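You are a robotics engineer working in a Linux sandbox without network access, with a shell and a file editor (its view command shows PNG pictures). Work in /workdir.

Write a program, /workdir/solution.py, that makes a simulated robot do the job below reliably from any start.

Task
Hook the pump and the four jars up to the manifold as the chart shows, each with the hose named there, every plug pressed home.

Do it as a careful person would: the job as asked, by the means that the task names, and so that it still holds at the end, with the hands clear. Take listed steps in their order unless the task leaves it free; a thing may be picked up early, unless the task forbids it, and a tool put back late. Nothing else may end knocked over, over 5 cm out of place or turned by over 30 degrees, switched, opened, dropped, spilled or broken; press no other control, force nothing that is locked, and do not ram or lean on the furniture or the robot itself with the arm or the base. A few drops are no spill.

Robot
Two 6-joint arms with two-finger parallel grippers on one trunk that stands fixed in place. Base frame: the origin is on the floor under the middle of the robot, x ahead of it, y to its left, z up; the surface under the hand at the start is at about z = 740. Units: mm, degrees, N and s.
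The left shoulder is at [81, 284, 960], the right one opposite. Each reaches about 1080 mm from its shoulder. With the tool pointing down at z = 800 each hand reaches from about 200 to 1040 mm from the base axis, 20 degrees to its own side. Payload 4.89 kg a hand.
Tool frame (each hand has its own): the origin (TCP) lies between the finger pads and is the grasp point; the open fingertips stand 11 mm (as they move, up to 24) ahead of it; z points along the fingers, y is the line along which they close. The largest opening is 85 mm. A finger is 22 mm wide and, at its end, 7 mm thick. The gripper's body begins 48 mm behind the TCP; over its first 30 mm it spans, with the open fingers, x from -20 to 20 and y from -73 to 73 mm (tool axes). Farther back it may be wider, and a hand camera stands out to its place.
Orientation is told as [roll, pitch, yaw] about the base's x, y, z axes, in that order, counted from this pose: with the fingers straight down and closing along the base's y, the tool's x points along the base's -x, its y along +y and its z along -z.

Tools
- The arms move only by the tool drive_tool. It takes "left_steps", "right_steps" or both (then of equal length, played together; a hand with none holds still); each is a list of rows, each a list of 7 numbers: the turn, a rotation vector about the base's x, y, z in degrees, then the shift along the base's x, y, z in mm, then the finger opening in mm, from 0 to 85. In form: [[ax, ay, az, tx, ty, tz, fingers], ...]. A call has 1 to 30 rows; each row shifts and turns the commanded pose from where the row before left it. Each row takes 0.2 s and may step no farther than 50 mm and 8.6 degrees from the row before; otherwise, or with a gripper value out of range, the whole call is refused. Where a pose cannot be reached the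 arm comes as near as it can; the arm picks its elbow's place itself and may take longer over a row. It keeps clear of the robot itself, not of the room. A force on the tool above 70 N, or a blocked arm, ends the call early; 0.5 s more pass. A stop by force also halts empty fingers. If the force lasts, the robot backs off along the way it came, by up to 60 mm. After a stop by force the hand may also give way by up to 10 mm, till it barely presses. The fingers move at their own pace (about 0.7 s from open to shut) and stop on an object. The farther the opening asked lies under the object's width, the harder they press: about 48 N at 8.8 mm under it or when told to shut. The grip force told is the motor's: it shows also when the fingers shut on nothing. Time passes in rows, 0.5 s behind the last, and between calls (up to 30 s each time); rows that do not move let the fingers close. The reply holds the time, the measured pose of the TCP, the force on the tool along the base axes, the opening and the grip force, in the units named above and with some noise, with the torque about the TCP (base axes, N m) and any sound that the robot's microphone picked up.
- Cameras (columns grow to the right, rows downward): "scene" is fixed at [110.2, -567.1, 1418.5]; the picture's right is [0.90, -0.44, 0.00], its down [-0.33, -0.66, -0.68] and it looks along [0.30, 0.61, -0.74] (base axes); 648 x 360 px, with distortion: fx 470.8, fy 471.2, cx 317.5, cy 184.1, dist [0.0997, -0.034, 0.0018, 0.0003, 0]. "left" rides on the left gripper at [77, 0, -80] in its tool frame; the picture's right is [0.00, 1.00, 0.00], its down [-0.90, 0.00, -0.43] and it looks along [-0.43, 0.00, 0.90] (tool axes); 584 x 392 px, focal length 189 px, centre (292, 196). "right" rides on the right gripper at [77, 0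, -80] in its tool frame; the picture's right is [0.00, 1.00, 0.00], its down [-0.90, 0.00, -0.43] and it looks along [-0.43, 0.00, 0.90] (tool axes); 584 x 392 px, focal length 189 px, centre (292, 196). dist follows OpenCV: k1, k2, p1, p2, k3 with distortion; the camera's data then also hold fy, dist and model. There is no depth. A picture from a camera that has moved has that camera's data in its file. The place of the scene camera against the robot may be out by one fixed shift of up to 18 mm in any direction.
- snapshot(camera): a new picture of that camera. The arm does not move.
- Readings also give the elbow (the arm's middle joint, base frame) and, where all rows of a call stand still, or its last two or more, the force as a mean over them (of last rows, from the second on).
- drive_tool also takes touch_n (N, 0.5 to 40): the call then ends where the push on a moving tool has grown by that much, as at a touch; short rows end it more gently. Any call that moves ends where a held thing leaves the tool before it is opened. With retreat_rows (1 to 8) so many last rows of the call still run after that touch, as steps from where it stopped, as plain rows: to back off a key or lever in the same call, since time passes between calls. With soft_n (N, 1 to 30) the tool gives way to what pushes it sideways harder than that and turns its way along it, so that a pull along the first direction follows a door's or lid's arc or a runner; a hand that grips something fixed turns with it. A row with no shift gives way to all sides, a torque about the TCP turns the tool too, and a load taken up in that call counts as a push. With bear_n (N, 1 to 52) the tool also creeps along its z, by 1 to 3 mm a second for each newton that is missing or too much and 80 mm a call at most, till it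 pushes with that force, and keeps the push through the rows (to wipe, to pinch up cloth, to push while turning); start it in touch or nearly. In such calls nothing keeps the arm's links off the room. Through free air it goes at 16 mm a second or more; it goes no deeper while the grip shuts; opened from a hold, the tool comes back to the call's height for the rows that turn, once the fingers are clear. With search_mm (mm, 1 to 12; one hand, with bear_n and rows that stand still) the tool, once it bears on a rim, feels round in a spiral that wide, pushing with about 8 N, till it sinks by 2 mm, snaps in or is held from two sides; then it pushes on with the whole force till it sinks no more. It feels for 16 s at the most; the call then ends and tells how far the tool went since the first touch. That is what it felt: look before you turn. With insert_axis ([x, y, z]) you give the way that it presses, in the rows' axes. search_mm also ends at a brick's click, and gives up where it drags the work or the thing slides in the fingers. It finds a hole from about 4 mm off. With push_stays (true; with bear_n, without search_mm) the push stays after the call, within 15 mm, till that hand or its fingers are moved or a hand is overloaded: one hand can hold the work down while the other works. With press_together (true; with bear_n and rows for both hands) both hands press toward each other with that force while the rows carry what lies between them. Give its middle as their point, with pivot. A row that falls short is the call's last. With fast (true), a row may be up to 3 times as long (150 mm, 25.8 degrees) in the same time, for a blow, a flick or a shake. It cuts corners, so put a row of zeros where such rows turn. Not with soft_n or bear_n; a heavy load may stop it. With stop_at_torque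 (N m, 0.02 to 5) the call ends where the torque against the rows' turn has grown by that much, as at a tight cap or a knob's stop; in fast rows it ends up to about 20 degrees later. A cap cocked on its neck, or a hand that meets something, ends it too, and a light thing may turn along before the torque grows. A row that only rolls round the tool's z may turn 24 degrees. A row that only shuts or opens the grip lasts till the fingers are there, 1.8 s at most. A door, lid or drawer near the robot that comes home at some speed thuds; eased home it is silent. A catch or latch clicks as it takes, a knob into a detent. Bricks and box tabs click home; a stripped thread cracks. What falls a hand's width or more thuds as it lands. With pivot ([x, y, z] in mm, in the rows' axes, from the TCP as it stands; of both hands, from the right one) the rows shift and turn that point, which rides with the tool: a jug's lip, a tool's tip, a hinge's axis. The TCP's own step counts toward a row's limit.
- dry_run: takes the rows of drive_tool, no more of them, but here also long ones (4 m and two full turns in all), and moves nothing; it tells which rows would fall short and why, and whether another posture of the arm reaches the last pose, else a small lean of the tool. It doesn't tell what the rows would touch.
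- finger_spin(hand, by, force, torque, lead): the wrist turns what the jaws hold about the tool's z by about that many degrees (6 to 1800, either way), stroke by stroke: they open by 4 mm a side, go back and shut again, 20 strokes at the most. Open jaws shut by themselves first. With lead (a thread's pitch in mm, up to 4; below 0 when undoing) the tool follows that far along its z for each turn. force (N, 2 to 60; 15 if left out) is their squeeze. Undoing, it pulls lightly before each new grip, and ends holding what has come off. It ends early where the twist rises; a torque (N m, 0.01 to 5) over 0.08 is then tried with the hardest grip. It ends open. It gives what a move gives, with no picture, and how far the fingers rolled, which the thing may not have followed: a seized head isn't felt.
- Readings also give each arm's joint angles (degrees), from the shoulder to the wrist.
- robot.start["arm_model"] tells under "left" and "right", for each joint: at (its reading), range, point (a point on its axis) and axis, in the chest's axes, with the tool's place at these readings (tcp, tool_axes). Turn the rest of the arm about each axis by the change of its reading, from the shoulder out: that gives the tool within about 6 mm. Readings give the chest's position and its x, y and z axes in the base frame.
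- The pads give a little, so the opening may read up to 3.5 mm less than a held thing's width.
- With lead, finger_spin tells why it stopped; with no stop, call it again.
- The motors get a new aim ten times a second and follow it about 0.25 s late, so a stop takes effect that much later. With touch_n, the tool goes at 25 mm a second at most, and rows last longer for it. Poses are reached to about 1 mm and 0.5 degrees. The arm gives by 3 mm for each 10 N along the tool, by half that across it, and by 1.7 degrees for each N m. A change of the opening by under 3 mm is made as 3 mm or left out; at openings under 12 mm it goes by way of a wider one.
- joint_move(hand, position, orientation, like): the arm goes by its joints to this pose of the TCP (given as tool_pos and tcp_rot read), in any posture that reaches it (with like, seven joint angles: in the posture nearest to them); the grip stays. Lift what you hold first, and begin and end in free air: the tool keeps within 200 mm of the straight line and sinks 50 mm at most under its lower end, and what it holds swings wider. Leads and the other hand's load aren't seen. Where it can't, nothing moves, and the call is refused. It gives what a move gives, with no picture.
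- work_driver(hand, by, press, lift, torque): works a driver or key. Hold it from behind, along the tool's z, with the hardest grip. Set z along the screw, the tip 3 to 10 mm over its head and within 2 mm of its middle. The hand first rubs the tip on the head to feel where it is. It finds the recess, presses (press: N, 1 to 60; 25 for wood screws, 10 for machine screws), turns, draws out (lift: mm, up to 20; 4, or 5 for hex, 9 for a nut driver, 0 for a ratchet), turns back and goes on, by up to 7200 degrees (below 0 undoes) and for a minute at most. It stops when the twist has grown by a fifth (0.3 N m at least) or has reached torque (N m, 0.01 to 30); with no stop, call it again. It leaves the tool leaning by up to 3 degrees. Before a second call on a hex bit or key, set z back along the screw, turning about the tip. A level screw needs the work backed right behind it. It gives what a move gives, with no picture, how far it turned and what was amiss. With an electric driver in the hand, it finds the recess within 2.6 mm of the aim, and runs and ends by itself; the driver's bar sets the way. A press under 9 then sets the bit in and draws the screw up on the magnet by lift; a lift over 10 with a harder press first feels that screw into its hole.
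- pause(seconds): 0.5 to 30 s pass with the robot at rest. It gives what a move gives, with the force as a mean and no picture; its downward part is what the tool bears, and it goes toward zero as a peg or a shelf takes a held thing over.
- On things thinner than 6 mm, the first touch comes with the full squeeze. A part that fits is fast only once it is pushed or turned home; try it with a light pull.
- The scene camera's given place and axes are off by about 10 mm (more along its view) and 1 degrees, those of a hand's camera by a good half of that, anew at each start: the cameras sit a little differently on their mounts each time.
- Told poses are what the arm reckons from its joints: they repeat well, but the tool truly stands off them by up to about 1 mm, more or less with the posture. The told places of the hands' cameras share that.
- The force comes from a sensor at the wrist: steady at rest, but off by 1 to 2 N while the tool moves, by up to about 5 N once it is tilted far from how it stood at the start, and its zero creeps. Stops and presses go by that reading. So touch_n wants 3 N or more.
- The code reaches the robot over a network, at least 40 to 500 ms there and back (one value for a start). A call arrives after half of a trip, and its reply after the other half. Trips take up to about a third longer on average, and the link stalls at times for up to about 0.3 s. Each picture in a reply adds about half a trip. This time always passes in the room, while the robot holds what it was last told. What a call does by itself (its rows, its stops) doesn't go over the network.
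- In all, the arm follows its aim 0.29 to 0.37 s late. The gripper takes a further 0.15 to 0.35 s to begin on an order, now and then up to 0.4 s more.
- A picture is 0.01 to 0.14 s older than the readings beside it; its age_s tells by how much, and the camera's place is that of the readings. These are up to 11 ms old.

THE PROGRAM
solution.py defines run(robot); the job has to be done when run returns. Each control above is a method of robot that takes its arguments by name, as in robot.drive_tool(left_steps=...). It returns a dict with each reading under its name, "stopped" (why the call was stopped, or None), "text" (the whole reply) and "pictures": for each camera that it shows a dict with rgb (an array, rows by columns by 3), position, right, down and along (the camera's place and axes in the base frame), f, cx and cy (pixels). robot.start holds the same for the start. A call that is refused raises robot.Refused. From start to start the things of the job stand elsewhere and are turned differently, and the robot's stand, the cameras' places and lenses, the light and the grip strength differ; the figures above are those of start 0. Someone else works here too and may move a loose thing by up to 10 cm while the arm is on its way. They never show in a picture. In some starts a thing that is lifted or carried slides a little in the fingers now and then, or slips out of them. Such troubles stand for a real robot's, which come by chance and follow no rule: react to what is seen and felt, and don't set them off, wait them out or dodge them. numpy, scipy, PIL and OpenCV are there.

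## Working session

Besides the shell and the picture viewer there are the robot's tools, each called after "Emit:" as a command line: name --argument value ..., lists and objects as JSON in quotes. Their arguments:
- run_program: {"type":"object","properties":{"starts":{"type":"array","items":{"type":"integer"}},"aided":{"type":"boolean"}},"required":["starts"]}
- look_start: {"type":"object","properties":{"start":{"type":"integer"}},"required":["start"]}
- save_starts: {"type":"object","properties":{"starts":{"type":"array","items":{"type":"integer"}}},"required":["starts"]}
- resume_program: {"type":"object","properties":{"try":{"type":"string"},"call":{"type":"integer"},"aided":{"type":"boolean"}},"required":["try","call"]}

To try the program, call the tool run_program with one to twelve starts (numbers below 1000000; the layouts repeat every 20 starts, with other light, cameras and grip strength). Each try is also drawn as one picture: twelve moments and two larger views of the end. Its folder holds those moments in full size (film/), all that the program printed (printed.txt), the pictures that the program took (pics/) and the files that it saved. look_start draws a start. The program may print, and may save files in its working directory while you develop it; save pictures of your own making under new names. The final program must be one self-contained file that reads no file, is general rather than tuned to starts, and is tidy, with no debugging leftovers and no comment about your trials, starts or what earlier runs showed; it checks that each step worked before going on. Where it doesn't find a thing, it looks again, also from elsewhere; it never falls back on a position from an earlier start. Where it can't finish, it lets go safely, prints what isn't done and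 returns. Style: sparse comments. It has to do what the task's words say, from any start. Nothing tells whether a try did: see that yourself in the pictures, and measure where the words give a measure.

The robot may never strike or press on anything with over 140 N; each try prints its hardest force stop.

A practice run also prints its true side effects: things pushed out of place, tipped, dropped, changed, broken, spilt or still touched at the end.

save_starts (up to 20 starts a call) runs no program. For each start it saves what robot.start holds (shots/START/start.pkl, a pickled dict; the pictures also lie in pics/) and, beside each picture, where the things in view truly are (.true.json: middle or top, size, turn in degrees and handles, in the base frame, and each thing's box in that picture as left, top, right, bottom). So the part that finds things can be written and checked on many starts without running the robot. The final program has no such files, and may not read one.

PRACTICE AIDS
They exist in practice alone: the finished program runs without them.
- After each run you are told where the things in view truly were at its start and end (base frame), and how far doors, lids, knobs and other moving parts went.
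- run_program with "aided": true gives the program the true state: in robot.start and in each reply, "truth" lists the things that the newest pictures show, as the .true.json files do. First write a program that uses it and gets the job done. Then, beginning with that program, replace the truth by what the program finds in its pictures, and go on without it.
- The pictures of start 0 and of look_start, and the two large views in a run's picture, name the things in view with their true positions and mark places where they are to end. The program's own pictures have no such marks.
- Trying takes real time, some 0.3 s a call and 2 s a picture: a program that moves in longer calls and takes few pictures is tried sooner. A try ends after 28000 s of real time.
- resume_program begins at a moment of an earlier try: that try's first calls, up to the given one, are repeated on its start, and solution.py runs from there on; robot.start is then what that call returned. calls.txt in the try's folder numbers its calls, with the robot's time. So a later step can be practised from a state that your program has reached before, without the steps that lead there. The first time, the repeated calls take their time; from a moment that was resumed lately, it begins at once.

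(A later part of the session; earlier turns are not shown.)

Emit:
run_program --starts '[20,34,29,33,35,27,24,26]' --aided true

```text
start 20: the program ran to its end; ended at 635 s after 446 calls; force stops 0; side effects: none; picture: runs/012_start20/film.png
truly, at the start (base frame, mm): black hose middle [397.0, 460.0, 753.0]; black hose plug middle [292.0, 472.0, 756.0], turned 40.0 degrees; black hose plug middle [294.0, 434.0, 756.0], turned -34.0 degrees; yellow hose middle [426.0, 537.0, 752.0]; yellow hose plug middle [288.0, 548.0, 756.0], turned 17.0 degrees; yellow hose plug middle [290.0, 510.0, 756.0], turned -10.0 degrees; red hose middle [425.0, -212.0, 752.0]; red hose plug middle [291.0, -173.0, 756.0], turned 1.0 degrees; red hose plug middle [286.0, -211.0, 756.0], turned -18.0 degrees; blue hose middle [413.0, -290.0, 752.0]; blue hose plug middle [280.0, -250.0, 756.0], turned 2.0 degrees; blue hose plug middle [274.0, -288.0, 756.0], turned -22.0 degrees; green hose middle [437.0, -134.0, 752.0]; green hose plug middle [303.0, -96.0, 756.0], turned 5.0 degrees; green hose plug middle [297.0, -133.0, 756.0], turned -19.0 degrees; corn jar with adapter middle [489.0, 321.0, 825.0], turned -86.0 degrees
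truly, at the end (base frame, mm): black hose middle [376.0, 250.0, 909.0]; black hose plug middle [376.0, 308.0, 820.0], turned 124.0 degrees; black hose plug middle [372.0, 212.0, 792.0], turned -147.0 degrees; yellow hose middle [397.0, 218.0, 911.0]; yellow hose plug middle [384.0, 57.0, 792.0], turned 126.0 degrees; yellow hose plug middle [489.0, 320.0, 904.0], turned -102.0 degrees; red hose middle [415.0, 233.0, 957.0]; red hose plug middle [376.0, 161.0, 792.0], turned -175.0 degrees; red hose plug middle [497.0, 224.0, 904.0], turned -66.0 degrees; blue hose middle [485.0, 107.0, 884.0]; blue hose plug middle [388.0, 5.0, 792.0], turned -176.0 degrees; blue hose plug middle [504.0, 129.0, 905.0], turned 3.0 degrees; green hose middle [468.0, 92.0, 910.0]; green hose plug middle [380.0, 109.0, 792.0], turned -176.0 degrees; green hose plug middle [512.0, 34.0, 904.0], turned -16.0 degrees; long hose board middle [401.0, -209.0, 744.0], turned -99.0 degrees
All ten plugs have snapped home.
troubles []

start 34: the program ran to its end; ended at 1175 s after 837 calls; force stops 0; side effects: none; picture: runs/012_start34/film.png
truly, at the start (base frame, mm): black hose middle [390.0, 500.0, 753.0]; black hose plug middle [285.0, 514.0, 756.0], turned 40.0 degrees; black hose plug middle [287.0, 476.0, 756.0], turned -34.0 degrees; yellow hose middle [419.0, 578.0, 752.0]; yellow hose plug middle [281.0, 590.0, 756.0], turned 17.0 degrees; yellow hose plug middle [283.0, 552.0, 756.0], turned -11.0 degrees; red hose middle [420.0, -142.0, 752.0]; red hose plug middle [281.0, -126.0, 756.0], turned 11.0 degrees; red hose plug middle [282.0, -164.0, 756.0], turned -8.0 degrees; blue hose middle [421.0, -221.0, 752.0]; blue hose plug middle [283.0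, -204.0, 756.0], turned 12.0 degrees; blue hose plug middle [284.0, -242.0, 756.0], turned -12.0 degrees; green hose middle [417.0, -63.0, 752.0]; green hose plug middle [279.0, -48.0, 756.0], turned 15.0 degrees; green hose plug middle [280.0, -86.0, 756.0], turned -9.0 degrees; peas jar with adapter middle [504.0, 81.0, 825.0], turned -90.0 degrees
truly, at the end (base frame, mm): black hose middle [401.0, 306.0, 907.0]; black hose plug middle [390.0, 365.0, 820.0], turned 122.0 degrees; black hose plug middle [379.0, 270.0, 792.0], turned -141.0 degrees; yellow hose middle [406.0, 279.0, 903.0]; yellow hose plug middle [379.0, 114.0, 792.0], turned 121.0 degrees; yellow hose plug middle [503.0, 370.0, 904.0], turned -108.0 degrees; red hose middle [441.0, 297.0, 946.0]; red hose plug middle [379.0, 218.0, 792.0], turned -180.0 degrees; red hose plug middle [504.0, 273.0, 904.0], turned -71.0 degrees; blue hose middle [465.0, 160.0, 904.0]; blue hose plug middle [379.0, 62.0, 792.0], turned 179.0 degrees; blue hose plug middle [504.0, 177.0, 904.0], turned 0.0 degrees; green hose middle [465.0, 144.0, 908.0]; green hose plug middle [379.0, 166.0, 792.0], turned 180.0 degrees; green hose plug middle [504.0, 81.0, 904.0], turned -20.0 degrees; beans jar with adapter middle [504.0, 273.0, 825.0], turned -90.0 degrees
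CRASH RuntimeError('too many troubles')
troubles ['c426 t601 p82 TROUBLE text=bare BEANS port', 'c533 t757 p115 TROUBLE text=no loose red plug is to be seen', 'c644 t910 p150 TROUBLE text=no loose red plug is to be seen', 'c738 t1039 p181 TROUBLE text=no loose red plug is to be seen', 'c831 t1168 p211 TROUBLE text=no loose red plug is to be seen']

start 29: the program ran to its end; ended at 676 s after 468 calls; force stops 0; side effects: none; picture: runs/012_start29/film.png
truly, at the start (base frame, mm): black hose middle [402.0, 595.0, 753.0]; black hose plug middle [297.0, 609.0, 756.0], turned 40.0 degrees; black hose plug middle [299.0, 571.0, 756.0], turned -35.0 degrees; yellow hose middle [432.0, 673.0, 752.0]; yellow hose plug middle [293.0, 685.0, 756.0], turned 16.0 degrees; yellow hose plug middle [295.0, 647.0, 756.0], turned -11.0 degrees; red hose middle [436.0, -34.0, 752.0]; red hose plug middle [298.0, -11.0, 756.0], turned 8.0 degrees; red hose plug middle [297.0, -49.0, 756.0], turned -11.0 degrees; blue hose middle [434.0, -113.0, 752.0]; blue hose plug middle [296.0, -89.0, 756.0], turned 9.0 degrees; blue hose plug middle [295.0, -127.0, 756.0], turned -15.0 degrees; green hose middle [438.0, 45.0, 752.0]; green hose plug middle [300.0, 67.0, 756.0], turned 12.0 degrees; green hose plug middle [299.0, 29.0, 756.0], turned -12.0 degrees; peas jar with adapter middle [493.0, 179.0, 825.0], turned -90.0 degrees
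truly, at the end (base frame, mm): black hose middle [385.0, 407.0, 908.0]; black hose plug middle [377.0, 462.0, 820.0], turned 132.0 degrees; black hose plug middle [367.0, 367.0, 792.0], turned -111.0 degrees; yellow hose middle [394.0, 381.0, 901.0]; yellow hose plug middle [368.0, 212.0, 792.0], turned 151.0 degrees; yellow hose plug middle [490.0, 468.0, 904.0], turned -107.0 degrees; red hose middle [429.0, 398.0, 944.0]; red hose plug middle [367.0, 315.0, 792.0], turned -160.0 degrees; red hose plug middle [492.0, 371.0, 904.0], turned -70.0 degrees; blue hose middle [472.0, 256.0, 884.0]; blue hose plug middle [368.0, 159.0, 792.0], turned 179.0 degrees; blue hose plug middle [493.0, 275.0, 904.0], turned 0.0 degrees; green hose middle [458.0, 244.0, 902.0]; green hose plug middle [367.0, 263.0, 792.0], turned -178.0 degrees; green hose plug middle [493.0, 180.0, 905.0], turned -20.0 degrees
All ten plugs have snapped home.
troubles []

start 33: the program ran to its end; ended at 1636 s after 979 calls; force stops 0; side effects: none; picture: runs/012_start33/film.png
truly, at the start (base frame, mm): black hose middle [581.0, 581.0, 753.0]; black hose plug middle [476.0, 573.0, 756.0], turned 52.0 degrees; black hose plug middle [485.0, 536.0, 756.0], turned -23.0 degrees; yellow hose middle [594.0, 663.0, 752.0]; yellow hose plug middle [456.0, 647.0, 756.0], turned 28.0 degrees; yellow hose plug middle [466.0, 610.0, 756.0], turned 1.0 degrees; red hose middle [571.0, -86.0, 752.0]; red hose plug middle [433.0, -67.0, 756.0], turned 9.0 degrees; red hose plug middle [433.0, -105.0, 756.0], turned -10.0 degrees; blue hose middle [570.0, -165.0, 752.0]; blue hose plug middle [433.0, -145.0, 756.0], turned 10.0 degrees; blue hose plug middle [432.0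, -183.0, 756.0], turned -14.0 degrees; green hose middle [571.0, -7.0, 752.0]; green hose plug middle [433.0, 11.0, 756.0], turned 13.0 degrees; green hose plug middle [433.0, -27.0, 756.0], turned -11.0 degrees; peas jar with adapter middle [654.0, 131.0, 825.0], turned -90.0 degrees
truly, at the end (base frame, mm): black hose middle [548.0, 357.0, 908.0]; black hose plug middle [540.0, 415.0, 820.0], turned 122.0 degrees; black hose plug middle [529.0, 320.0, 792.0], turned -151.0 degrees; yellow hose middle [556.0, 329.0, 908.0]; yellow hose plug middle [529.0, 164.0, 792.0], turned 130.0 degrees; yellow hose plug middle [654.0, 419.0, 904.0], turned -108.0 degrees; red hose middle [588.0, 345.0, 949.0]; red hose plug middle [529.0, 268.0, 792.0], turned -170.0 degrees; red hose plug middle [654.0, 323.0, 904.0], turned -71.0 degrees; blue hose middle [562.0, 235.0, 910.0]; blue hose plug middle [529.0, 112.0, 792.0], turned -180.0 degrees; blue hose plug middle [654.0, 227.0, 904.0], turned -1.0 degrees; green hose middle [608.0, 200.0, 921.0]; green hose plug middle [529.0, 216.0, 792.0], turned -180.0 degrees; green hose plug middle [653.0, 131.0, 904.0], turned -20.0 degrees; jar vacuum station middle [592.0, 275.0, 776.0], turned -90.0 degrees
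CRASH RuntimeError('too many troubles')
troubles ['c445 t754 p78 TROUBLE text=bare BEANS port', 'c546 t924 p111 TROUBLE text=no loose red plug is to be seen', 'c644 t1084 p143 TROUBLE text=no loose red plug is to be seen', 'c746 t1256 p176 TROUBLE text=no loose red plug is to be seen', 'c848 t1428 p209 TROUBLE text=the fingers met something beside the red ']

start 35: the program ran to its end; ended at 294 s after 206 calls; force stops 0; side effects: none; picture: runs/012_start35/film.png
truly, at the start (base frame, mm): black hose middle [473.0, 574.0, 753.0]; black hose plug middle [368.0, 566.0, 756.0], turned 52.0 degrees; black hose plug middle [378.0, 529.0, 756.0], turned -22.0 degrees; yellow hose middle [487.0, 656.0, 752.0]; yellow hose plug middle [349.0, 639.0, 756.0], turned 28.0 degrees; yellow hose plug middle [358.0, 602.0, 756.0], turned 1.0 degrees; red hose middle [508.0, -87.0, 752.0]; red hose plug middle [369.0, -71.0, 756.0], turned 11.0 degrees; red hose plug middle [370.0, -109.0, 756.0], turned -9.0 degrees; blue hose middle [509.0, -166.0, 752.0]; blue hose plug middle [370.0, -149.0, 756.0], turned 11.0 degrees; blue hose plug middle [371.0, -187.0, 756.0], turned -12.0 degrees; green hose middle [506.0, -8.0, 752.0]; green hose plug middle [367.0, 7.0, 756.0], turned 14.0 degrees; green hose plug middle [368.0, -31.0, 756.0], turned -10.0 degrees; peas jar with adapter middle [536.0, 129.0, 825.0], turned -90.0 degrees
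truly, at the end (base frame, mm): black hose middle [431.0, 354.0, 907.0]; black hose plug middle [421.0, 413.0, 820.0], turned 122.0 degrees; black hose plug middle [410.0, 318.0, 792.0], turned -130.0 degrees; yellow hose middle [439.0, 313.0, 926.0]; yellow hose plug middle [411.0, 162.0, 792.0], turned 131.0 degrees; yellow hose plug middle [535.0, 417.0, 904.0], turned -110.0 degrees; red hose middle [508.0, -87.0, 752.0]; red hose plug middle [369.0, -71.0, 756.0], turned 11.0 degrees; red hose plug middle [370.0, -109.0, 756.0], turned -9.0 degrees; blue hose middle [509.0, -166.0, 752.0]; blue hose plug middle [370.0, -149.0, 756.0], turned 11.0 degrees; blue hose plug middle [371.0, -187.0, 756.0], turned -12.0 degrees; green hose middle [506.0, -8.0, 752.0]; green hose plug middle [367.0, 7.0, 756.0], turned 14.0 degrees; green hose plug middle [368.0, -31.0, 756.0], turned -10.0 degrees
Stopped: the station's ports aren't to be seen
Not done: the red hose isn't in the BEANS port; the red hose isn't in the beans jar; the blue hose isn't in the APPLE port; the blue hose isn't in the apple jar; the green hose isn't in the PEAS port; the green hose isn't in the peas jar
troubles []

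start 27: the program ran to its end; ended at 995 s after 684 calls; force stops 0; side effects: none; picture: runs/012_start27/film.png
truly, at the start (base frame, mm): black hose middle [445.0, 387.0, 753.0]; black hose plug middle [340.0, 403.0, 756.0], turned 39.0 degrees; black hose plug middle [341.0, 365.0, 756.0], turned -36.0 degrees; yellow hose middle [476.0, 464.0, 752.0]; yellow hose plug middle [338.0, 479.0, 756.0], turned 15.0 degrees; yellow hose plug middle [339.0, 441.0, 756.0], turned -12.0 degrees; red hose middle [475.0, -232.0, 752.0]; red hose plug middle [337.0, -207.0, 756.0], turned 7.0 degrees; red hose plug middle [336.0, -245.0, 756.0], turned -13.0 degrees; blue hose middle [471.0, -312.0, 752.0]; blue hose plug middle [334.0, -285.0, 756.0], turned 8.0 degrees; blue hose plug middle [332.0, -323.0, 756.0], turned -16.0 degrees; green hose middle [478.0, -153.0, 752.0]; green hose plug middle [341.0, -129.0, 756.0], turned 11.0 degrees; green hose plug middle [339.0, -167.0, 756.0], turned -13.0 degrees; peas jar with adapter middle [554.0, -19.0, 825.0], turned -90.0 degrees
truly, at the end (base frame, mm): black hose middle [436.0, 210.0, 909.0]; black hose plug middle [440.0, 265.0, 820.0], turned 119.0 degrees; black hose plug middle [429.0, 170.0, 792.0], turned -172.0 degrees; yellow hose middle [460.0, 169.0, 927.0]; yellow hose plug middle [429.0, 15.0, 793.0], turned 123.0 degrees; yellow hose plug middle [554.0, 269.0, 904.0], turned -108.0 degrees; red hose middle [473.0, 202.0, 934.0]; red hose plug middle [429.0, 118.0, 792.0], turned 178.0 degrees; red hose plug middle [554.0, 173.0, 905.0], turned -12.0 degrees; blue hose middle [461.0, 84.0, 912.0]; blue hose plug middle [429.0, -38.0, 792.0], turned -180.0 degrees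; blue hose plug middle [554.0, 77.0, 904.0], turned -1.0 degrees; green hose middle [542.0, 48.0, 919.0]; green hose plug middle [429.0, 66.0, 792.0], turned 180.0 degrees; green hose plug middle [554.0, -19.0, 905.0], turned -21.0 degrees; apple jar with adapter middle [554.0, 77.0, 825.0], turned -90.0 degrees
CRASH RuntimeError('too many troubles')
troubles ['c469 t632 p83 TROUBLE text=bare PUMP port', 'c498 t691 p90 TROUBLE text=the fingers met something beside the black ', 'c526 t747 p97 TROUBLE text=the fingers met something beside the black ', 'c554 t802 p104 TROUBLE text=the fingers met something beside the black', 'c678 t986 p143 TROUBLE text=no loose black plug is to be seen']

start 24: the program ran to its end; ended at 595 s after 429 calls; force stops 0; side effects: none; picture: runs/012_start24/film.png
truly, at the start (base frame, mm): black hose middle [399.0, 452.0, 753.0]; black hose plug middle [294.0, 460.0, 756.0], turned 43.0 degrees; black hose plug middle [298.0, 422.0, 756.0], turned -31.0 degrees; yellow hose middle [424.0, 531.0, 752.0]; yellow hose plug middle [285.0, 535.0, 756.0], turned 20.0 degrees; yellow hose plug middle [289.0, 497.0, 756.0], turned -7.0 degrees; red hose middle [416.0, -176.0, 752.0]; red hose plug middle [278.0, -156.0, 756.0], turned 9.0 degrees; red hose plug middle [278.0, -194.0, 756.0], turned -10.0 degrees; blue hose middle [415.0, -255.0, 752.0]; blue hose plug middle [277.0, -234.0, 756.0], turned 10.0 degrees; blue hose plug middle [277.0, -272.0, 756.0], turned -14.0 degrees; green hose middle [417.0, -97.0, 752.0]; green hose plug middle [279.0, -78.0, 756.0], turned 13.0 degrees; green hose plug middle [279.0, -116.0, 756.0], turned -11.0 degrees; corn jar with adapter middle [504.0, 319.0, 825.0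], turned -90.0 degrees
truly, at the end (base frame, mm): black hose middle [400.0, 256.0, 907.0]; black hose plug middle [390.0, 315.0, 821.0], turned 122.0 degrees; black hose plug middle [379.0, 220.0, 792.0], turned -151.0 degrees; yellow hose middle [407.0, 230.0, 906.0]; yellow hose plug middle [379.0, 64.0, 792.0], turned 121.0 degrees; yellow hose plug middle [504.0, 319.0, 904.0], turned -108.0 degrees; red hose middle [442.0, 248.0, 944.0]; red hose plug middle [379.0, 168.0, 792.0], turned 180.0 degrees; red hose plug middle [504.0, 223.0, 904.0], turned -71.0 degrees; blue hose middle [412.0, 135.0, 909.0]; blue hose plug middle [379.0, 12.0, 792.0], turned 180.0 degrees; blue hose plug middle [504.0, 127.0, 904.0], turned 0.0 degrees; green hose middle [493.0, 88.0, 904.0]; green hose plug middle [379.0, 116.0, 792.0], turned 180.0 degrees; green hose plug middle [504.0, 31.0, 904.0], turned -21.0 degrees; long hose board middle [392.0, -176.0, 744.0], turned -91.0 degrees
All ten plugs have snapped home.
troubles []

start 26: the program ran to its end; ended at 326 s after 230 calls; force stops 0; side effects: none; picture: runs/012_start26/film.png
truly, at the start (base frame, mm): black hose middle [414.0, 550.0, 753.0]; black hose plug middle [309.0, 560.0, 756.0], turned 42.0 degrees; black hose plug middle [312.0, 522.0, 756.0], turned -32.0 degrees; yellow hose middle [441.0, 629.0, 752.0]; yellow hose plug middle [302.0, 636.0, 756.0], turned 19.0 degrees; yellow hose plug middle [305.0, 598.0, 756.0], turned -8.0 degrees; red hose middle [453.0, -94.0, 752.0]; red hose plug middle [314.0, -75.0, 756.0], turned 9.0 degrees; red hose plug middle [314.0, -113.0, 756.0], turned -10.0 degrees; blue hose middle [452.0, -173.0, 752.0]; blue hose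 plug middle [314.0, -153.0, 756.0], turned 10.0 degrees; blue hose plug middle [314.0, -191.0, 756.0], turned -13.0 degrees; green hose middle [453.0, -15.0, 752.0]; green hose plug middle [315.0, 3.0, 756.0], turned 13.0 degrees; green hose plug middle [315.0, -35.0, 756.0], turned -11.0 degrees; peas jar with adapter middle [504.0, 131.0, 825.0], turned -90.0 degrees
truly, at the end (base frame, mm): black hose middle [400.0, 357.0, 907.0]; black hose plug middle [390.0, 415.0, 820.0], turned 132.0 degrees; black hose plug middle [379.0, 320.0, 792.0], turned -121.0 degrees; yellow hose middle [403.0, 319.0, 921.0]; yellow hose plug middle [379.0, 164.0, 792.0], turned 139.0 degrees; yellow hose plug middle [504.0, 419.0, 904.0], turned -110.0 degrees; red hose middle [453.0, -94.0, 752.0]; red hose plug middle [314.0, -75.0, 756.0], turned 9.0 degrees; red hose plug middle [314.0, -113.0, 756.0], turned -10.0 degrees; blue hose middle [452.0, -173.0, 752.0]; blue hose plug middle [314.0, -153.0, 756.0], turned 10.0 degrees; blue hose plug middle [314.0, -191.0, 756.0], turned -13.0 degrees; green hose middle [453.0, -15.0, 752.0]; green hose plug middle [315.0, 3.0, 756.0], turned 13.0 degrees; green hose plug middle [315.0, -35.0, 756.0], turned -11.0 degrees
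Stopped: the station's ports aren't to be seen
Not done: the red hose isn't in the BEANS port; the red hose isn't in the beans jar; the blue hose isn't in the APPLE port; the blue hose isn't in the apple jar; the green hose isn't in the PEAS port; the green hose isn't in the peas jar
troubles []
```

```bash
cd /workdir/dev; ls; wc -l p*.py; cat p6_job.py
```

```text
ba0.py
base.py
c1.py
data.py
dbg.py
e1.py
e2.py
e3.py
mk.sh
mont.py
old_p4.py
p1_geo.py
p2_hand.py
p3_station.py
p4_plug.py
p5_plan.py
p6_job.py
rep.py
t_b2.py
t_b3.py
t_bench.py
t_blk.py
t_blk2.py
t_col.py
t_find.py
t_kin.py
t_mv.py
t_oth.py
t_oth2.py
t_pl.py
t_plan.py
t_seat.py
t_st.py
t_st2.py
t_v.py
t_wall.py
  196 p1_geo.py
  138 p2_hand.py
  111 p3_station.py
  198 p4_plug.py
  213 p5_plan.py
  386 p6_job.py
 1242 total


# The chart: each hose's colour and length, the side that it lies on, and its two ports in working order.
CHART = [
    ("black", 330, 1, ("PUMP port", "pump")),
    ("yellow", 470, 1, ("corn jar", "CORN port")),
    ("red", 470, -1, ("BEANS port", "beans jar")),
    ("blue", 470, -1, ("APPLE port", "apple jar")),
    ("green", 470, -1, ("PEAS port", "peas jar")),
]
SEARCH = [(-120, 340, 16), (-80, 180, 16), (40, 330, 16), (-120, 480, 16), (-70, -40, 40), (60, 0, 110)]
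FINGER_EDGE = np.array([9.3, 0.0, 22.0])
GIVE = np.array([0.1, 0.1, 0.36])
TAPS = [(0, 0), (3, 0), (-3, 0), (6, 0), (-6, 0), (0, 3), (0, -3), (9, 0), (-9, 0)]


class Worker:
    """One hand at work, with the station as this hand's camera has measured it."""

    def __init__(self, hand, hoses):
        self.hand, self.hoses = hand, hoses
        self.station, self.calibrated, self.just_surveyed = None, False, False
        self.held, self.source = None, None

    def plan(self):
        return Planner(self.hand, self.station, self.hoses)

    def travel(self, goal, hose=None, then=()):
        """Goes to the goal if there is a way to it and on through the poses that are to follow."""
        ways = [[goal]] if self.station is None else self.plan().ways(goal, hose)
        for way in ways[:5]:
            if self.hand.can_follow(way + list(then)):
                note("travel", way=way)
                stopped = self.hand.follow(way, *((18.0, 5.0) if hose else (35.0, 7.0)))
                if stopped:
                    raise Trouble(f"the {self.hand.name} hand was {stopped}")
                return True
        return False

    def park(self):
        parks = self.plan().parks()
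        there = any(np.linalg.norm(self.hand.pose() - pose) < 10 for pose in parks)
        return there or any(self.travel(pose) for pose in parks)

    def look_from(self, poses):
        views = []
        for pose in poses:
            if self.travel(pose):
                if self.hand.opening < 85:
                    self.hand.set_fingers(85.0)
                views.append(self.hand.look())
        return views

    def spot(self):
        """Looks for the station from high above."""
        found = []
        for eye in ([330, 180, 1200], [400, 40, 1220], [420, 280, 1220], [520, 150, 1250]):
            views = self.look_from([self.hand.camera_pose(np.array(eye, float), 0, -12)])
            found += [spot_station(view) for view in views]
            if found and found[-1][1] > 0.6:
                break
        if not found or max(score for _, score in found) < 0.35:
            raise Trouble("the station isn't to be seen")
        note("spot", scores=[score for _, score in found])
        self.station = max(found, key=lambda f: f[1])[0]

    def measure(self):
        """Surveys the open ports from several sides, and tells whether they are near where they were thought."""
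        hand, rough, side = self.hand, self.station, self.hand.side
        names = [port for hose in self.hoses for port in hose.open_ports()]
        views = []
        for lift in (0, 60, 130):
            poses = np.array([hand.camera_pose(rough.world(eye) + lift * UP, rough.yaw + yaw, pitch)
                              for eye, yaw, pitch in (
                ((-60, side * 110, 320), -side * 60, -10), ((0, side * 60, 330), -side * 90, 15),
                ((-70, 0, 340), 0, -5), ((-170, 0, 300), 0, -28), ((-60, -side * 110, 320), side * 60, -10))])
            views += self.look_from(poses[self.plan().airy(poses)])
            if len(views) < 3:
                continue
            station, fix, sightings = survey(views, rough, names, hand.fix if self.calibrated else None)
            note("calibrated", n=len(sightings), views=len(views), origin=station.origin, yaw=station.yaw, fix=fix)
            if len(sightings) >= max(2 * len(names), 3):
                self.station, hand.fix = station, fix
                self.calibrated = self.just_surveyed = True
                return True
        return False

    def locate(self):
        if self.station is None or not self.measure():
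            self.spot()
            if not self.measure():
                raise Trouble("the station's ports aren't to be seen")

    def scan(self, hose, place, nearest, within):
        """The hose's loose plugs round a place, the clearest first, and the sights that show them."""
        sights = [Sight(view, hose.colour) for view in self.look_from(self.plan().vantages(place, nearest))]
        if len(sights) < 2:
            return [], sights
        plugs = find_plugs(sights, self.station, place - [within, within, 40], place + [within, within, 100])
        note("found", colour=hose.colour, near=nearest, plugs=[(self.station.local(p.centre), azimuth(-p.axis), p.dip(), p.quality) for p in plugs[:3]])
        seats = [seated_plug(self.station, port).centre for port in hose.seated]
        return [p for p in plugs if all(np.linalg.norm(p.centre - seat) > 20 for seat in seats)], sights

    def find(self, hose):
        """The hose's loose plugs, the one to take first, and the sights that show them."""
        places = [self.station.world([x, hose.side * y, z]) for x, y, z in SEARCH]
        if hose.loose is not None:
            places.insert(0, np.append(hose.loose.centre[:2], TABLE_Z + 16))
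        for i, place in enumerate(places):
            plugs, sights = self.scan(hose, place, 270 if i else 190, 170)
            if plugs and (plugs[0].quality < 0.7 or hose.colour == "black"):
                guesses, expected = plugs[:2], hose.loose
                for guess in guesses:
                    hose.loose = guess
                    plugs, sights = self.scan(hose, guess.centre, 125, 70)
                    if plugs and plugs[0].quality > 0.42:
                        break
                hose.loose = expected
            plugs = [plug for plug in plugs if plug.quality > max(0.42, 0.7 * plugs[0].quality)]
            if plugs:
                plugs = plugs[:len(hose.open_ports())]
                return sorted(plugs, key=lambda p: abs(self.station.local(p.centre)[1])), sights
        raise Trouble(f"no loose {hose.colour} plug is to be seen")

    def pick(self, hose, port, attempt):
        hand = self.hand
        plugs, sights = self.find(hose)
        plug, hose.loose = plugs[0], plugs[-1]
        plan = self.plan()
        grasps = plan.grasps(plug, hose, port)
        hand.set_fingers(GAPE if attempt % 2 == 0 else 24.0)
        for cost, tilt, yaw in grasps[attempt:12] + grasps[:attempt]:
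            grasp = plan.holding(held_plug(tilt), plug, yaw)
            if self.travel(poised(grasp, tilt, 45), then=[grasp, raised(grasp, 45)]):
                break
        else:
            raise Trouble(f"there is no room to take the {hose.colour} plug")
        note("grasp", cost=cost, tilt=tilt, yaw=yaw)

        close = Sight(hand.look(), hose.colour)
        flat = abs(plug.dip()) < 0.1
        again = fit_plug([close], plug, level_moves(plug) if flat else free_moves(plug), 3.0, 0.0002 if flat else 0.002)
        note("pregrasp", d=again.centre - plug.centre, turn=wrap(azimuth(again.axis) - azimuth(plug.axis)), dip=again.dip(), q=again.quality)
        if again.quality < 0.4 or np.linalg.norm(again.centre - plug.centre) > 7:
            raise Trouble(f"the {hose.colour} plug has moved")
        if flat:
            plug, yaw = again, yaw + wrap(azimuth(again.axis) - azimuth(plug.axis))
        else:
            plug = fit_plug([close, close] + sights, plug, free_moves(plug), 2.0)

        grasp = plan.holding(held_plug(tilt), plug, yaw)
        hand.follow([poised(grasp, tilt, 24), grasp], step=8, touch_n=5)
        note("down", miss=hand.pose() - grasp, plug=(plug.at(6), plug.dip()))
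        if np.linalg.norm(hand.pose()[:3] - grasp[:3]) > 3.5:
            raise Trouble(f"the fingers met something beside the {hose.colour} plug")
        self.held, self.source = Plug(plug.into(hand.pose()).centre * [1, 0, 1], held_plug(tilt).axis), grasp
        hand.set_fingers(0.0)
        hose.carried = True
        self.check_grip(hose)
        hand.follow([raised(grasp, 45)], step=12)
        self.check_grip(hose)

    def holds(self):
        return self.held is not None and 13.5 < self.hand.read("opening") < 21.5

    def check_grip(self, hose):
        if not self.holds():
            raise Trouble(f"the {hose.colour} plug isn't in the fingers")

    def port_shift(self, port):
        """How far the port's hole lies from where it was surveyed."""
        view, place = self.hand.look(), self.station.port(port)
        pixel = find_hole(view, place, 8)
        if pixel is None and not self.just_surveyed:
            raise Misplaced(f"the {port} isn't where it was")
        shift = np.zeros(3) if pixel is None else view.on_level(pixel, place[2]) - place
        note("hole", off=None if pixel is None else shift[:2], opening=self.hand.read("opening"))
        return shift * (np.linalg.norm(shift) > 3)

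    def push(self, rest, limit, lowest):
        """Pushes straight down in steps of force, till a snap, the limit or the lowest height."""
        hand, snaps = self.hand, self.hand.snaps
        for _ in range(12):
            force = hand.force() - rest
            if force[2] > limit or hand.pose()[2] < lowest or (hand.snaps > snaps and force[2] > 20):
                break
            more = np.clip(min(limit + 6, 61) - force[2], 4, 12)
            if hand.drive([[0, 0, 0, *GIVE * (force * [1, 1, 0] - more * UP), hand.opening]]):
                break
            note("press", off=hand.pose()[:3] - [0, 0, lowest], f=hand.force() - rest, heard=hand.reply.get("heard"))

    def ease(self, rest):
        self.hand.drive([[0, 0, 0, *GIVE * (self.hand.force() - rest - 2 * UP), self.hand.opening]])

    def enter(self, seat, rest):
        """Feels for the port: on its rim the barb stays put under a light push, in its mouth it sinks."""
        hand = self.hand
        for ahead, aside in TAPS:
            aim = pose_of(seat[:3] + turn_z(seat[3]) @ [ahead, aside, 0], *seat[3:])
            here = hand.pose()
            level = max(here[2], seat[2] + 12) + (5 if ahead or aside else 0)
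            hand.follow([raised(here, level - here[2]), raised(aim, level - aim[2])], step=12)
            if not hand.follow([raised(aim, -8)], step=2, touch_n=5):
                raise Misplaced("the barb meets nothing where the port was")
            touched, snaps = hand.pose()[2], hand.snaps
            note("touch", tap=(ahead, aside), off=hand.pose() - seat, f=hand.force() - rest)
            self.push(rest, 13, touched - 12)
            if not self.holds():
                break
            if hand.snaps > snaps or touched - hand.pose()[2] > 1.9:
                return touched
            self.ease(rest)
        return None

    def shoulder_pose(self, port, yaw, pitch):
        top = self.station.port(port) + 2 * BODY_HALF * UP
        return pose_of(top - tool_axes(yaw, pitch) @ FINGER_EDGE, yaw, pitch)

    def press_home(self, port):
        """Presses with the fingertips on either side of the hose till a snap; tells if a plug stands there."""
        hand, snaps = self.hand, self.hand.snaps
        middle = self.shoulder_pose(port, *hand.pose()[3:])
        for ahead, limit in ((0, 52), (1.5, 56), (-1.5, 56)):
            home = pose_of(middle[:3] + turn_z(middle[3]) @ [ahead, 0, 0], *middle[3:])
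            hand.follow([raised(home, 15)], step=12)
            hand.set_fingers(10.0)
            rest = hand.force()
            stands = hand.follow([raised(home, -4)], step=2, touch_n=6)
            note("shoulder", off=hand.pose() - home, stands=bool(stands))
            if stands:
                self.push(rest, limit, home[2] - 5)
                self.ease(rest)
            hand.follow([raised(home, 8)])
            hand.set_fingers(GAPE)
            if hand.snaps > snaps or not stands:
                break
        return bool(stands) or hand.snaps > snaps

    def withdraw(self):
        """Backs away from a standing plug, by another way if a hose is felt."""
        start = self.hand.pose()
        for way in ([backed(start, WITHDRAWAL)], [backed(start, 30), raised(backed(start, 30), 110)],
                    [raised(start, 130)]):
            if not self.hand.follow(way, step=10, touch_n=4):
                return
            note("snag", at=self.hand.pose() - start)
            self.hand.follow(way[-2::-1] + [start], step=10)

    def seat(self, hose, port):
        hand = self.hand
        for cost, seat in self.plan().seats(self.held, hose, port)[:8]:
            if self.travel(raised(seat, 62), hose, then=[seat, backed(seat, WITHDRAWAL)]):
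                break
        else:
            self.source = self.plan().clearing(self.held, hose, self.source)
            raise Trouble(f"the {hose.colour} plug must be taken another way")
        note("seat", port=port, turn=seat[3] - self.station.yaw, pitch=seat[4], cost=cost)
        self.check_grip(hose)
        shift = self.port_shift(port)
        self.station.shift[port] += shift @ turn_z(self.station.yaw)
        seat[:3] += shift
        if hand.follow([raised(seat, 24)], step=8, touch_n=7):
            raise Trouble(f"something is in the way over the {port}")
        rest, snaps = hand.force(), hand.snaps
        touched = self.enter(seat, rest)
        if touched is None:
            raise Misplaced(f"the {hose.colour} plug doesn't find the {port}")
        if hand.snaps == snaps:
            self.push(rest, 29, touched - 12)
        self.ease(rest)
        hand.set_fingers(GAPE)
        self.held, hose.carried, self.just_surveyed = None, False, False
        stands = hand.snaps > snaps or self.press_home(port)
        self.withdraw()
        note("seated", port=port, stands=stands, snapped=hand.snaps > snaps, pic=hand.look() is None)
        if not stands:
            hose.loose = seated_plug(self.station, port) if hose.seated else hose.loose
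            raise Trouble(f"the {hose.colour} plug fell out of the {port}")
        hose.seated.append(port)
        hose.loose = hose.trailing_plug(self.station, hose.loose.centre)
        if hand.snaps == snaps:
            hose.unsure.append(port)

    def press_again(self, hose, port):
        """Comes back to a plug that stands in its port but hasn't snapped."""
        hand, snaps = self.hand, self.hand.snaps
        hand.set_fingers(GAPE)
        for _, seat in self.plan().seats(held_plug(55), hose, port)[:8]:
            over = raised(self.shoulder_pose(port, *seat[3:]), 15)
            if self.travel(backed(over, WITHDRAWAL), then=[over]):
                if not hand.follow([over], step=8, touch_n=4):
                    self.press_home(port)
                self.withdraw()
                break
        note("again", port=port, snapped=hand.snaps > snaps)
        if hand.snaps > snaps:
            hose.unsure.remove(port)

    def let_go(self, hose):
        """Lays a held plug down again, and lifts the open hand."""
        hand = self.hand
        if self.holds():
            hand.follow([raised(hand.pose(), 35)], step=8, touch_n=8)
            with contextlib.suppress(Trouble):
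                self.travel(raised(self.source, 45), hose)
            hand.follow([raised(hand.pose(), self.source[2] - hand.pose()[2])], step=8, touch_n=5)
        if self.held is not None and hose.seated:
            hose.loose = hose.trailing_plug(self.station, self.held.out_of(hand.pose()).centre)
        self.held, hose.carried = None, False
        if hand.opening < 85:
            hand.set_fingers(GAPE)
            hand.follow([poised(hand.pose(), 50, 45) if hand.pose()[4] > 0 else raised(hand.pose(), 45)],
                        step=10, touch_n=5)

    def hook_up(self, hose):
        failures = 0
        while hose.open_ports() and failures < 4:
            port = hose.open_ports()[0]
            try:
                self.pick(hose, port, failures)
                self.seat(hose, port)
                if port in hose.unsure:
                    self.press_again(hose, port)
                failures = 0
            except Trouble as trouble:
                note("TROUBLE", text=str(trouble))
                failures += 1
                self.let_go(hose)
                if isinstance(trouble, Misplaced):
                    self.locate()

    def inspect(self):
        """Marks as open each port whose bare hole still shows from two sides."""
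        station = self.station
        views = self.look_from(self.hand.camera_pose(station.world(eye), station.yaw + yaw, -8)
                               for eye, yaw in (((-130, -150, 460), 30), ((-170, 0, 460), 0)))
        for hose in self.hoses:
            for port in list(hose.seated):
                if sum(find_hole(view, station.port(port), 3) is not None for view in views) == 2:
                    note("TROUBLE", text=f"bare {port}")
                    hose.seated.remove(port)
                    hose.loose = seated_plug(station, port)


def work(left, right, hoses):
    left.travel(pose_of([380, 660, 1120], 0, 0))
    right.spot()
    for worker, other in ((right, left), (left, right)):
        other.station = worker.station
        other.park()
        worker.locate()
    busy = left
    for spare in (False, False, True):
        for hose in hoses:
            if hose.open_ports():
                worker = left if (hose.side > 0) != spare else right
                if worker is not busy:
                    busy.park()
                    if np.linalg.norm(worker.station.origin - busy.station.origin) > 6:
                        worker.station = copy.deepcopy(busy.station)
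                        worker.locate()
                    busy = worker
                worker.hook_up(hose)
        busy.inspect()
        if not any(hose.open_ports() for hose in hoses):
            break


def run(robot):
    hoses = [Hose(*line) for line in CHART]
    left, right = (Worker(Hand(robot, name), hoses) for name in HANDS)
    left.hand.other, right.hand.other = right.hand, left.hand
    try:
        work(left, right, hoses)
    except (Trouble, robot.Refused) as trouble:
        print(f"Stopped: {trouble}")
    for worker in (right, left):
        with contextlib.suppress(Trouble, robot.Refused):
            for hose in hoses:
                if hose.carried and worker.held is not None:
                    worker.let_go(hose)
            if worker.station is not None:
                worker.park()
    undone = [f"the {hose.colour} hose isn't in the {port}" for hose in hoses for port in hose.open_ports()]
    undone += [f"the {hose.colour} plug didn't snap in the {port}" for hose in hoses for port in hose.unsure]
    print("Not done: " + "; ".join(undone) if undone else "All ten plugs have snapped home.")
```

```bash
cd /workdir/dev; cat p3_station.py; cat dbg.py; cat mk.sh
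```

```text
def level_grid(centre, half_x, half_y, cell):
    x, y = np.meshgrid(np.arange(-half_x, half_x + cell / 2, cell), np.arange(-half_y, half_y + cell / 2, cell),
                       indexing="ij")
    return np.asarray(centre, float) + np.stack([x, y, 0 * x], -1)


def hole_response(view, grid, cell):
    """How much darker than all sides round it a hole-sized spot is, over a level grid."""
    grey = view.sample(view.rgb.astype(np.float32).max(-1), grid)
    seen = view.sample(view.free(), grid) > 0.99
    spot = cv2.GaussianBlur(grey, (0, 0), 1.2 / cell)
    sides = [ndimage.shift(spot, 7.5 / cell * np.array([np.cos(a), np.sin(a)]), order=0, mode="nearest")
             for a in np.arange(8) * np.pi / 4]
    around = np.min(sides, 0)
    seen = ndimage.minimum_filter(seen, int(14 / cell) | 1, mode="nearest")
    return np.maximum(around - spot, 0) / (around + 25) * seen, grey


def find_hole(view, point, within):
    """The pixel of the hole that lies within so many mm of the point, or None."""
    cell = 0.5
    grid = level_grid(point, within + 9, within + 9, cell)
    response, grey = hole_response(view, grid, cell)
    response *= np.linalg.norm(grid - point, axis=-1) <= within
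    best = np.unravel_index(response.argmax(), response.shape)
    if response[best] < 0.15:
        return None
    middle = grid[best]
    for _ in range(3):
        away = np.linalg.norm(grid - middle, axis=-1)
        ground = np.median(grey[(away > 5.5) & (away < 8)])
        dark = (ground - grey) / max(ground - grey[away < 3].min(), 1)
        weight = np.clip(dark - 0.3, 0, 0.4) * (away < 5.5)
        if weight.sum() == 0:
            return None
        middle = (grid * weight[..., None]).sum((0, 1)) / weight.sum()
    return view.project(middle)


def spot_station(view):
    """A rough place of the station from one picture, and how well it fits (0 to 1)."""
    cell = 2.0
    middle = np.array([520.0, view.eye[1], TABLE_Z])
    maps = {}
    for group in (JARS, MANIFOLD):
        grid = level_grid(middle + PORTS[group[0]][2] * UP, 380, 520, cell)
        response = np.minimum(hole_response(view, grid, cell)[0] / 0.15, 1)
        rgb = cv2.blur(view.sample(view.rgb.astype(np.float32), grid), (9, 9))
        pale = np.clip((rgb.min(-1) / (rgb.max(-1) + 20) - 0.5) / 0.15, 0, 1)
        both = pale * (0.4 + 0.6 * cv2.GaussianBlur(ndimage.maximum_filter(response, 5), (0, 0), 1))
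        maps.update({name: both * (1.0 if group is JARS else 0.5) for name in group})
    r, g, b = np.moveaxis(view.sample(view.rgb.astype(np.float32), grid + (72 - 44) * UP) + 5, -1, 0)
    maps["pump"] = cv2.blur(((r > 1.6 * g) & (b > 0.85 * g)).astype(np.float32), (25, 25))
    best = (0.0, None)
    for yaw in np.arange(-45, 45.1, 1.5):
        total = 0
        for name, image in maps.items():
            dx, dy, _ = turn_z(yaw) @ PORTS[name] / cell
            total = total + cv2.warpAffine(image, np.array([[1, 0, -dy], [0, 1, -dx]]), image.shape[::-1])
        at = np.unravel_index(total.argmax(), total.shape)
        if total[at] / 7.5 > best[0]:
            best = (total[at] / 7.5, Station([*grid[at][:2], TABLE_Z], yaw))
    return best[::-1]


def sight_holes(view, station, names, slack):
    """Pixels of the named holes; with slack, the pattern may lie that many mm off as a whole."""
    shift = np.zeros(3)
    if slack:
        total = 0
        for name in names:
            grid = level_grid(station.port(name), slack + 9, slack + 9, 1.0)
            response = np.minimum(hole_response(view, grid, 1.0)[0], 0.35)
            total = total + cv2.GaussianBlur(ndimage.maximum_filter(response, 9), (0, 0), 2)
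        total = total[9:-9, 9:-9]
        shift[:2] = np.array(np.unravel_index(total.argmax(), total.shape)) - slack
    found = {name: find_hole(view, station.port(name) + shift, 8 if slack else 3) for name in names}
    return {name: pixel for name, pixel in found.items() if pixel is not None}


def survey(views, rough, names, fix=None):
    """Fits the station's place, and the camera's error unless given, to the holes in the views."""
    def build(x):
        station = Station(x[6:9], x[9])
        station.shift.update({name: np.append(x[10 + 2 * i:12 + 2 * i], 0) for i, name in enumerate(JARS)})
        for view in views:
            view.correct(x[:6])
        return station

    def misses(x):
        station = build(x)
        off = [(view.project(station.port(name)) - pixel) / 0.3 for view, name, pixel in sightings]
        return np.concatenate(off + [(x - prior) / spread])

    prior = np.concatenate([np.zeros(6) if fix is None else fix, rough.origin, [rough.yaw], np.zeros(8)])
    spread = np.array([12.0] * 3 + [1.5] * 3 + [60, 60, 3, 15] + [0.01] * 8)
    if fix is not None:
        spread[:6], spread[8:10] = 1e-3 * spread[:6], (1, 2)
    x = prior.copy()
    for slack in (36, 16, 8, 0):
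        station = build(x)
        sightings = [(view, name, pixel) for view in views
                     for name, pixel in sight_holes(view, station, names, slack).items()]
        if not slack:
            spread[10:] = 1.0
        for loss, scale in (("soft_l1", 3.0), ("cauchy", 2.0)):
            x = least_squares(misses, x, loss=loss, f_scale=scale, x_scale=spread).x
    off = np.linalg.norm(misses(x)[:2 * len(sightings)].reshape(-1, 2), axis=1) * 0.3
    return build(x), x[:6], [s for s, e in zip(sightings, off) if e < 0.8]


import pickle as _pk, traceback as _tb
_run = run
_LOG, _TXT, _ST = [], [], {"calls": 0, "t": 0}


def _fmt(v):
    if isinstance(v, (np.ndarray, float, np.floating)):
        return str(np.round(np.asarray(v, float), 2 if np.abs(v).max() < 1.01 else 1).tolist()) if np.size(v) else "[]"
    if isinstance(v, (list, tuple)):
        return "(" + ", ".join(_fmt(x) for x in v) + ")"
    return str(v)


def note(tag, **k):
    _LOG.append(dict(tag=tag, call=_ST["calls"], **k))
    if tag == "TROUBLE" and sum("TROUBLE" in t for t in _TXT) >= 5:
        raise RuntimeError("too many troubles")
    _TXT.append(f"c{_ST['calls']} t{_ST['t']:.0f} p{_ST.get('pics', 0)} {tag} " + " ".join(f"{a}={_fmt(b)}" for a, b in k.items()))


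class _Spy:
    def __init__(self, robot):
        self.robot, self.start, self.Refused = robot, robot.start, robot.Refused

    def __getattr__(self, name):
        def call(**k):
            r = getattr(self.robot, name)(**k)
            _ST["calls"] += 1
            _ST["t"] = r.get("time", _ST["t"])
            if r.get("heard") and "snap" not in str(r.get("heard")):
                note("heard", what=r.get("heard"))
            if name == "dry_run" and any("fall short" in key for key in r):
                note("dry", text=r["text"][:110].replace("\n", " "))
            if name == "snapshot":
                _ST["truth"] = r.get("truth")
            return r
        return call


_look = Hand.look


def _spy_look(self):
    v = _look(self)
    _ST["pics"] = _ST.get("pics", 0) + 1
    _LOG.append(dict(tag="pic", n=_ST["pics"], call=_ST["calls"], hand=self.name, pose=v.pose, op=v.opening, fix=self.fix.copy(), truth=_ST.get("truth"),
                     pic=dict(png=cv2.imencode(".png", v.rgb)[1], f=v.f, cx=v.centre[0] + .5, cy=v.centre[1] + .5, position=v.told_eye,
                              right=v.told_axes[0], down=v.told_axes[1], along=v.told_axes[2])))
    return v


Hand.look = _spy_look


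def run(robot):
    try:
        _run(_Spy(robot))
    except Exception as e:
        note("CRASH", text=_tb.format_exc())
        print("CRASH", repr(e)[:200])
    print("troubles", [t[:70] for t in _TXT if "TROUBLE" in t or " snag " in t or " again " in t][:5])
    _pk.dump(_LOG, open("log.pkl", "wb"))
    open("notes.txt", "w").write("\n".join(_TXT) + "\n")
cd /workdir/dev; cat p1_geo.py p2_hand.py p3_station.py p4_plug.py p5_plan.py p6_job.py "$@" > ../solution.py; python -m py_compile ../solution.py
```

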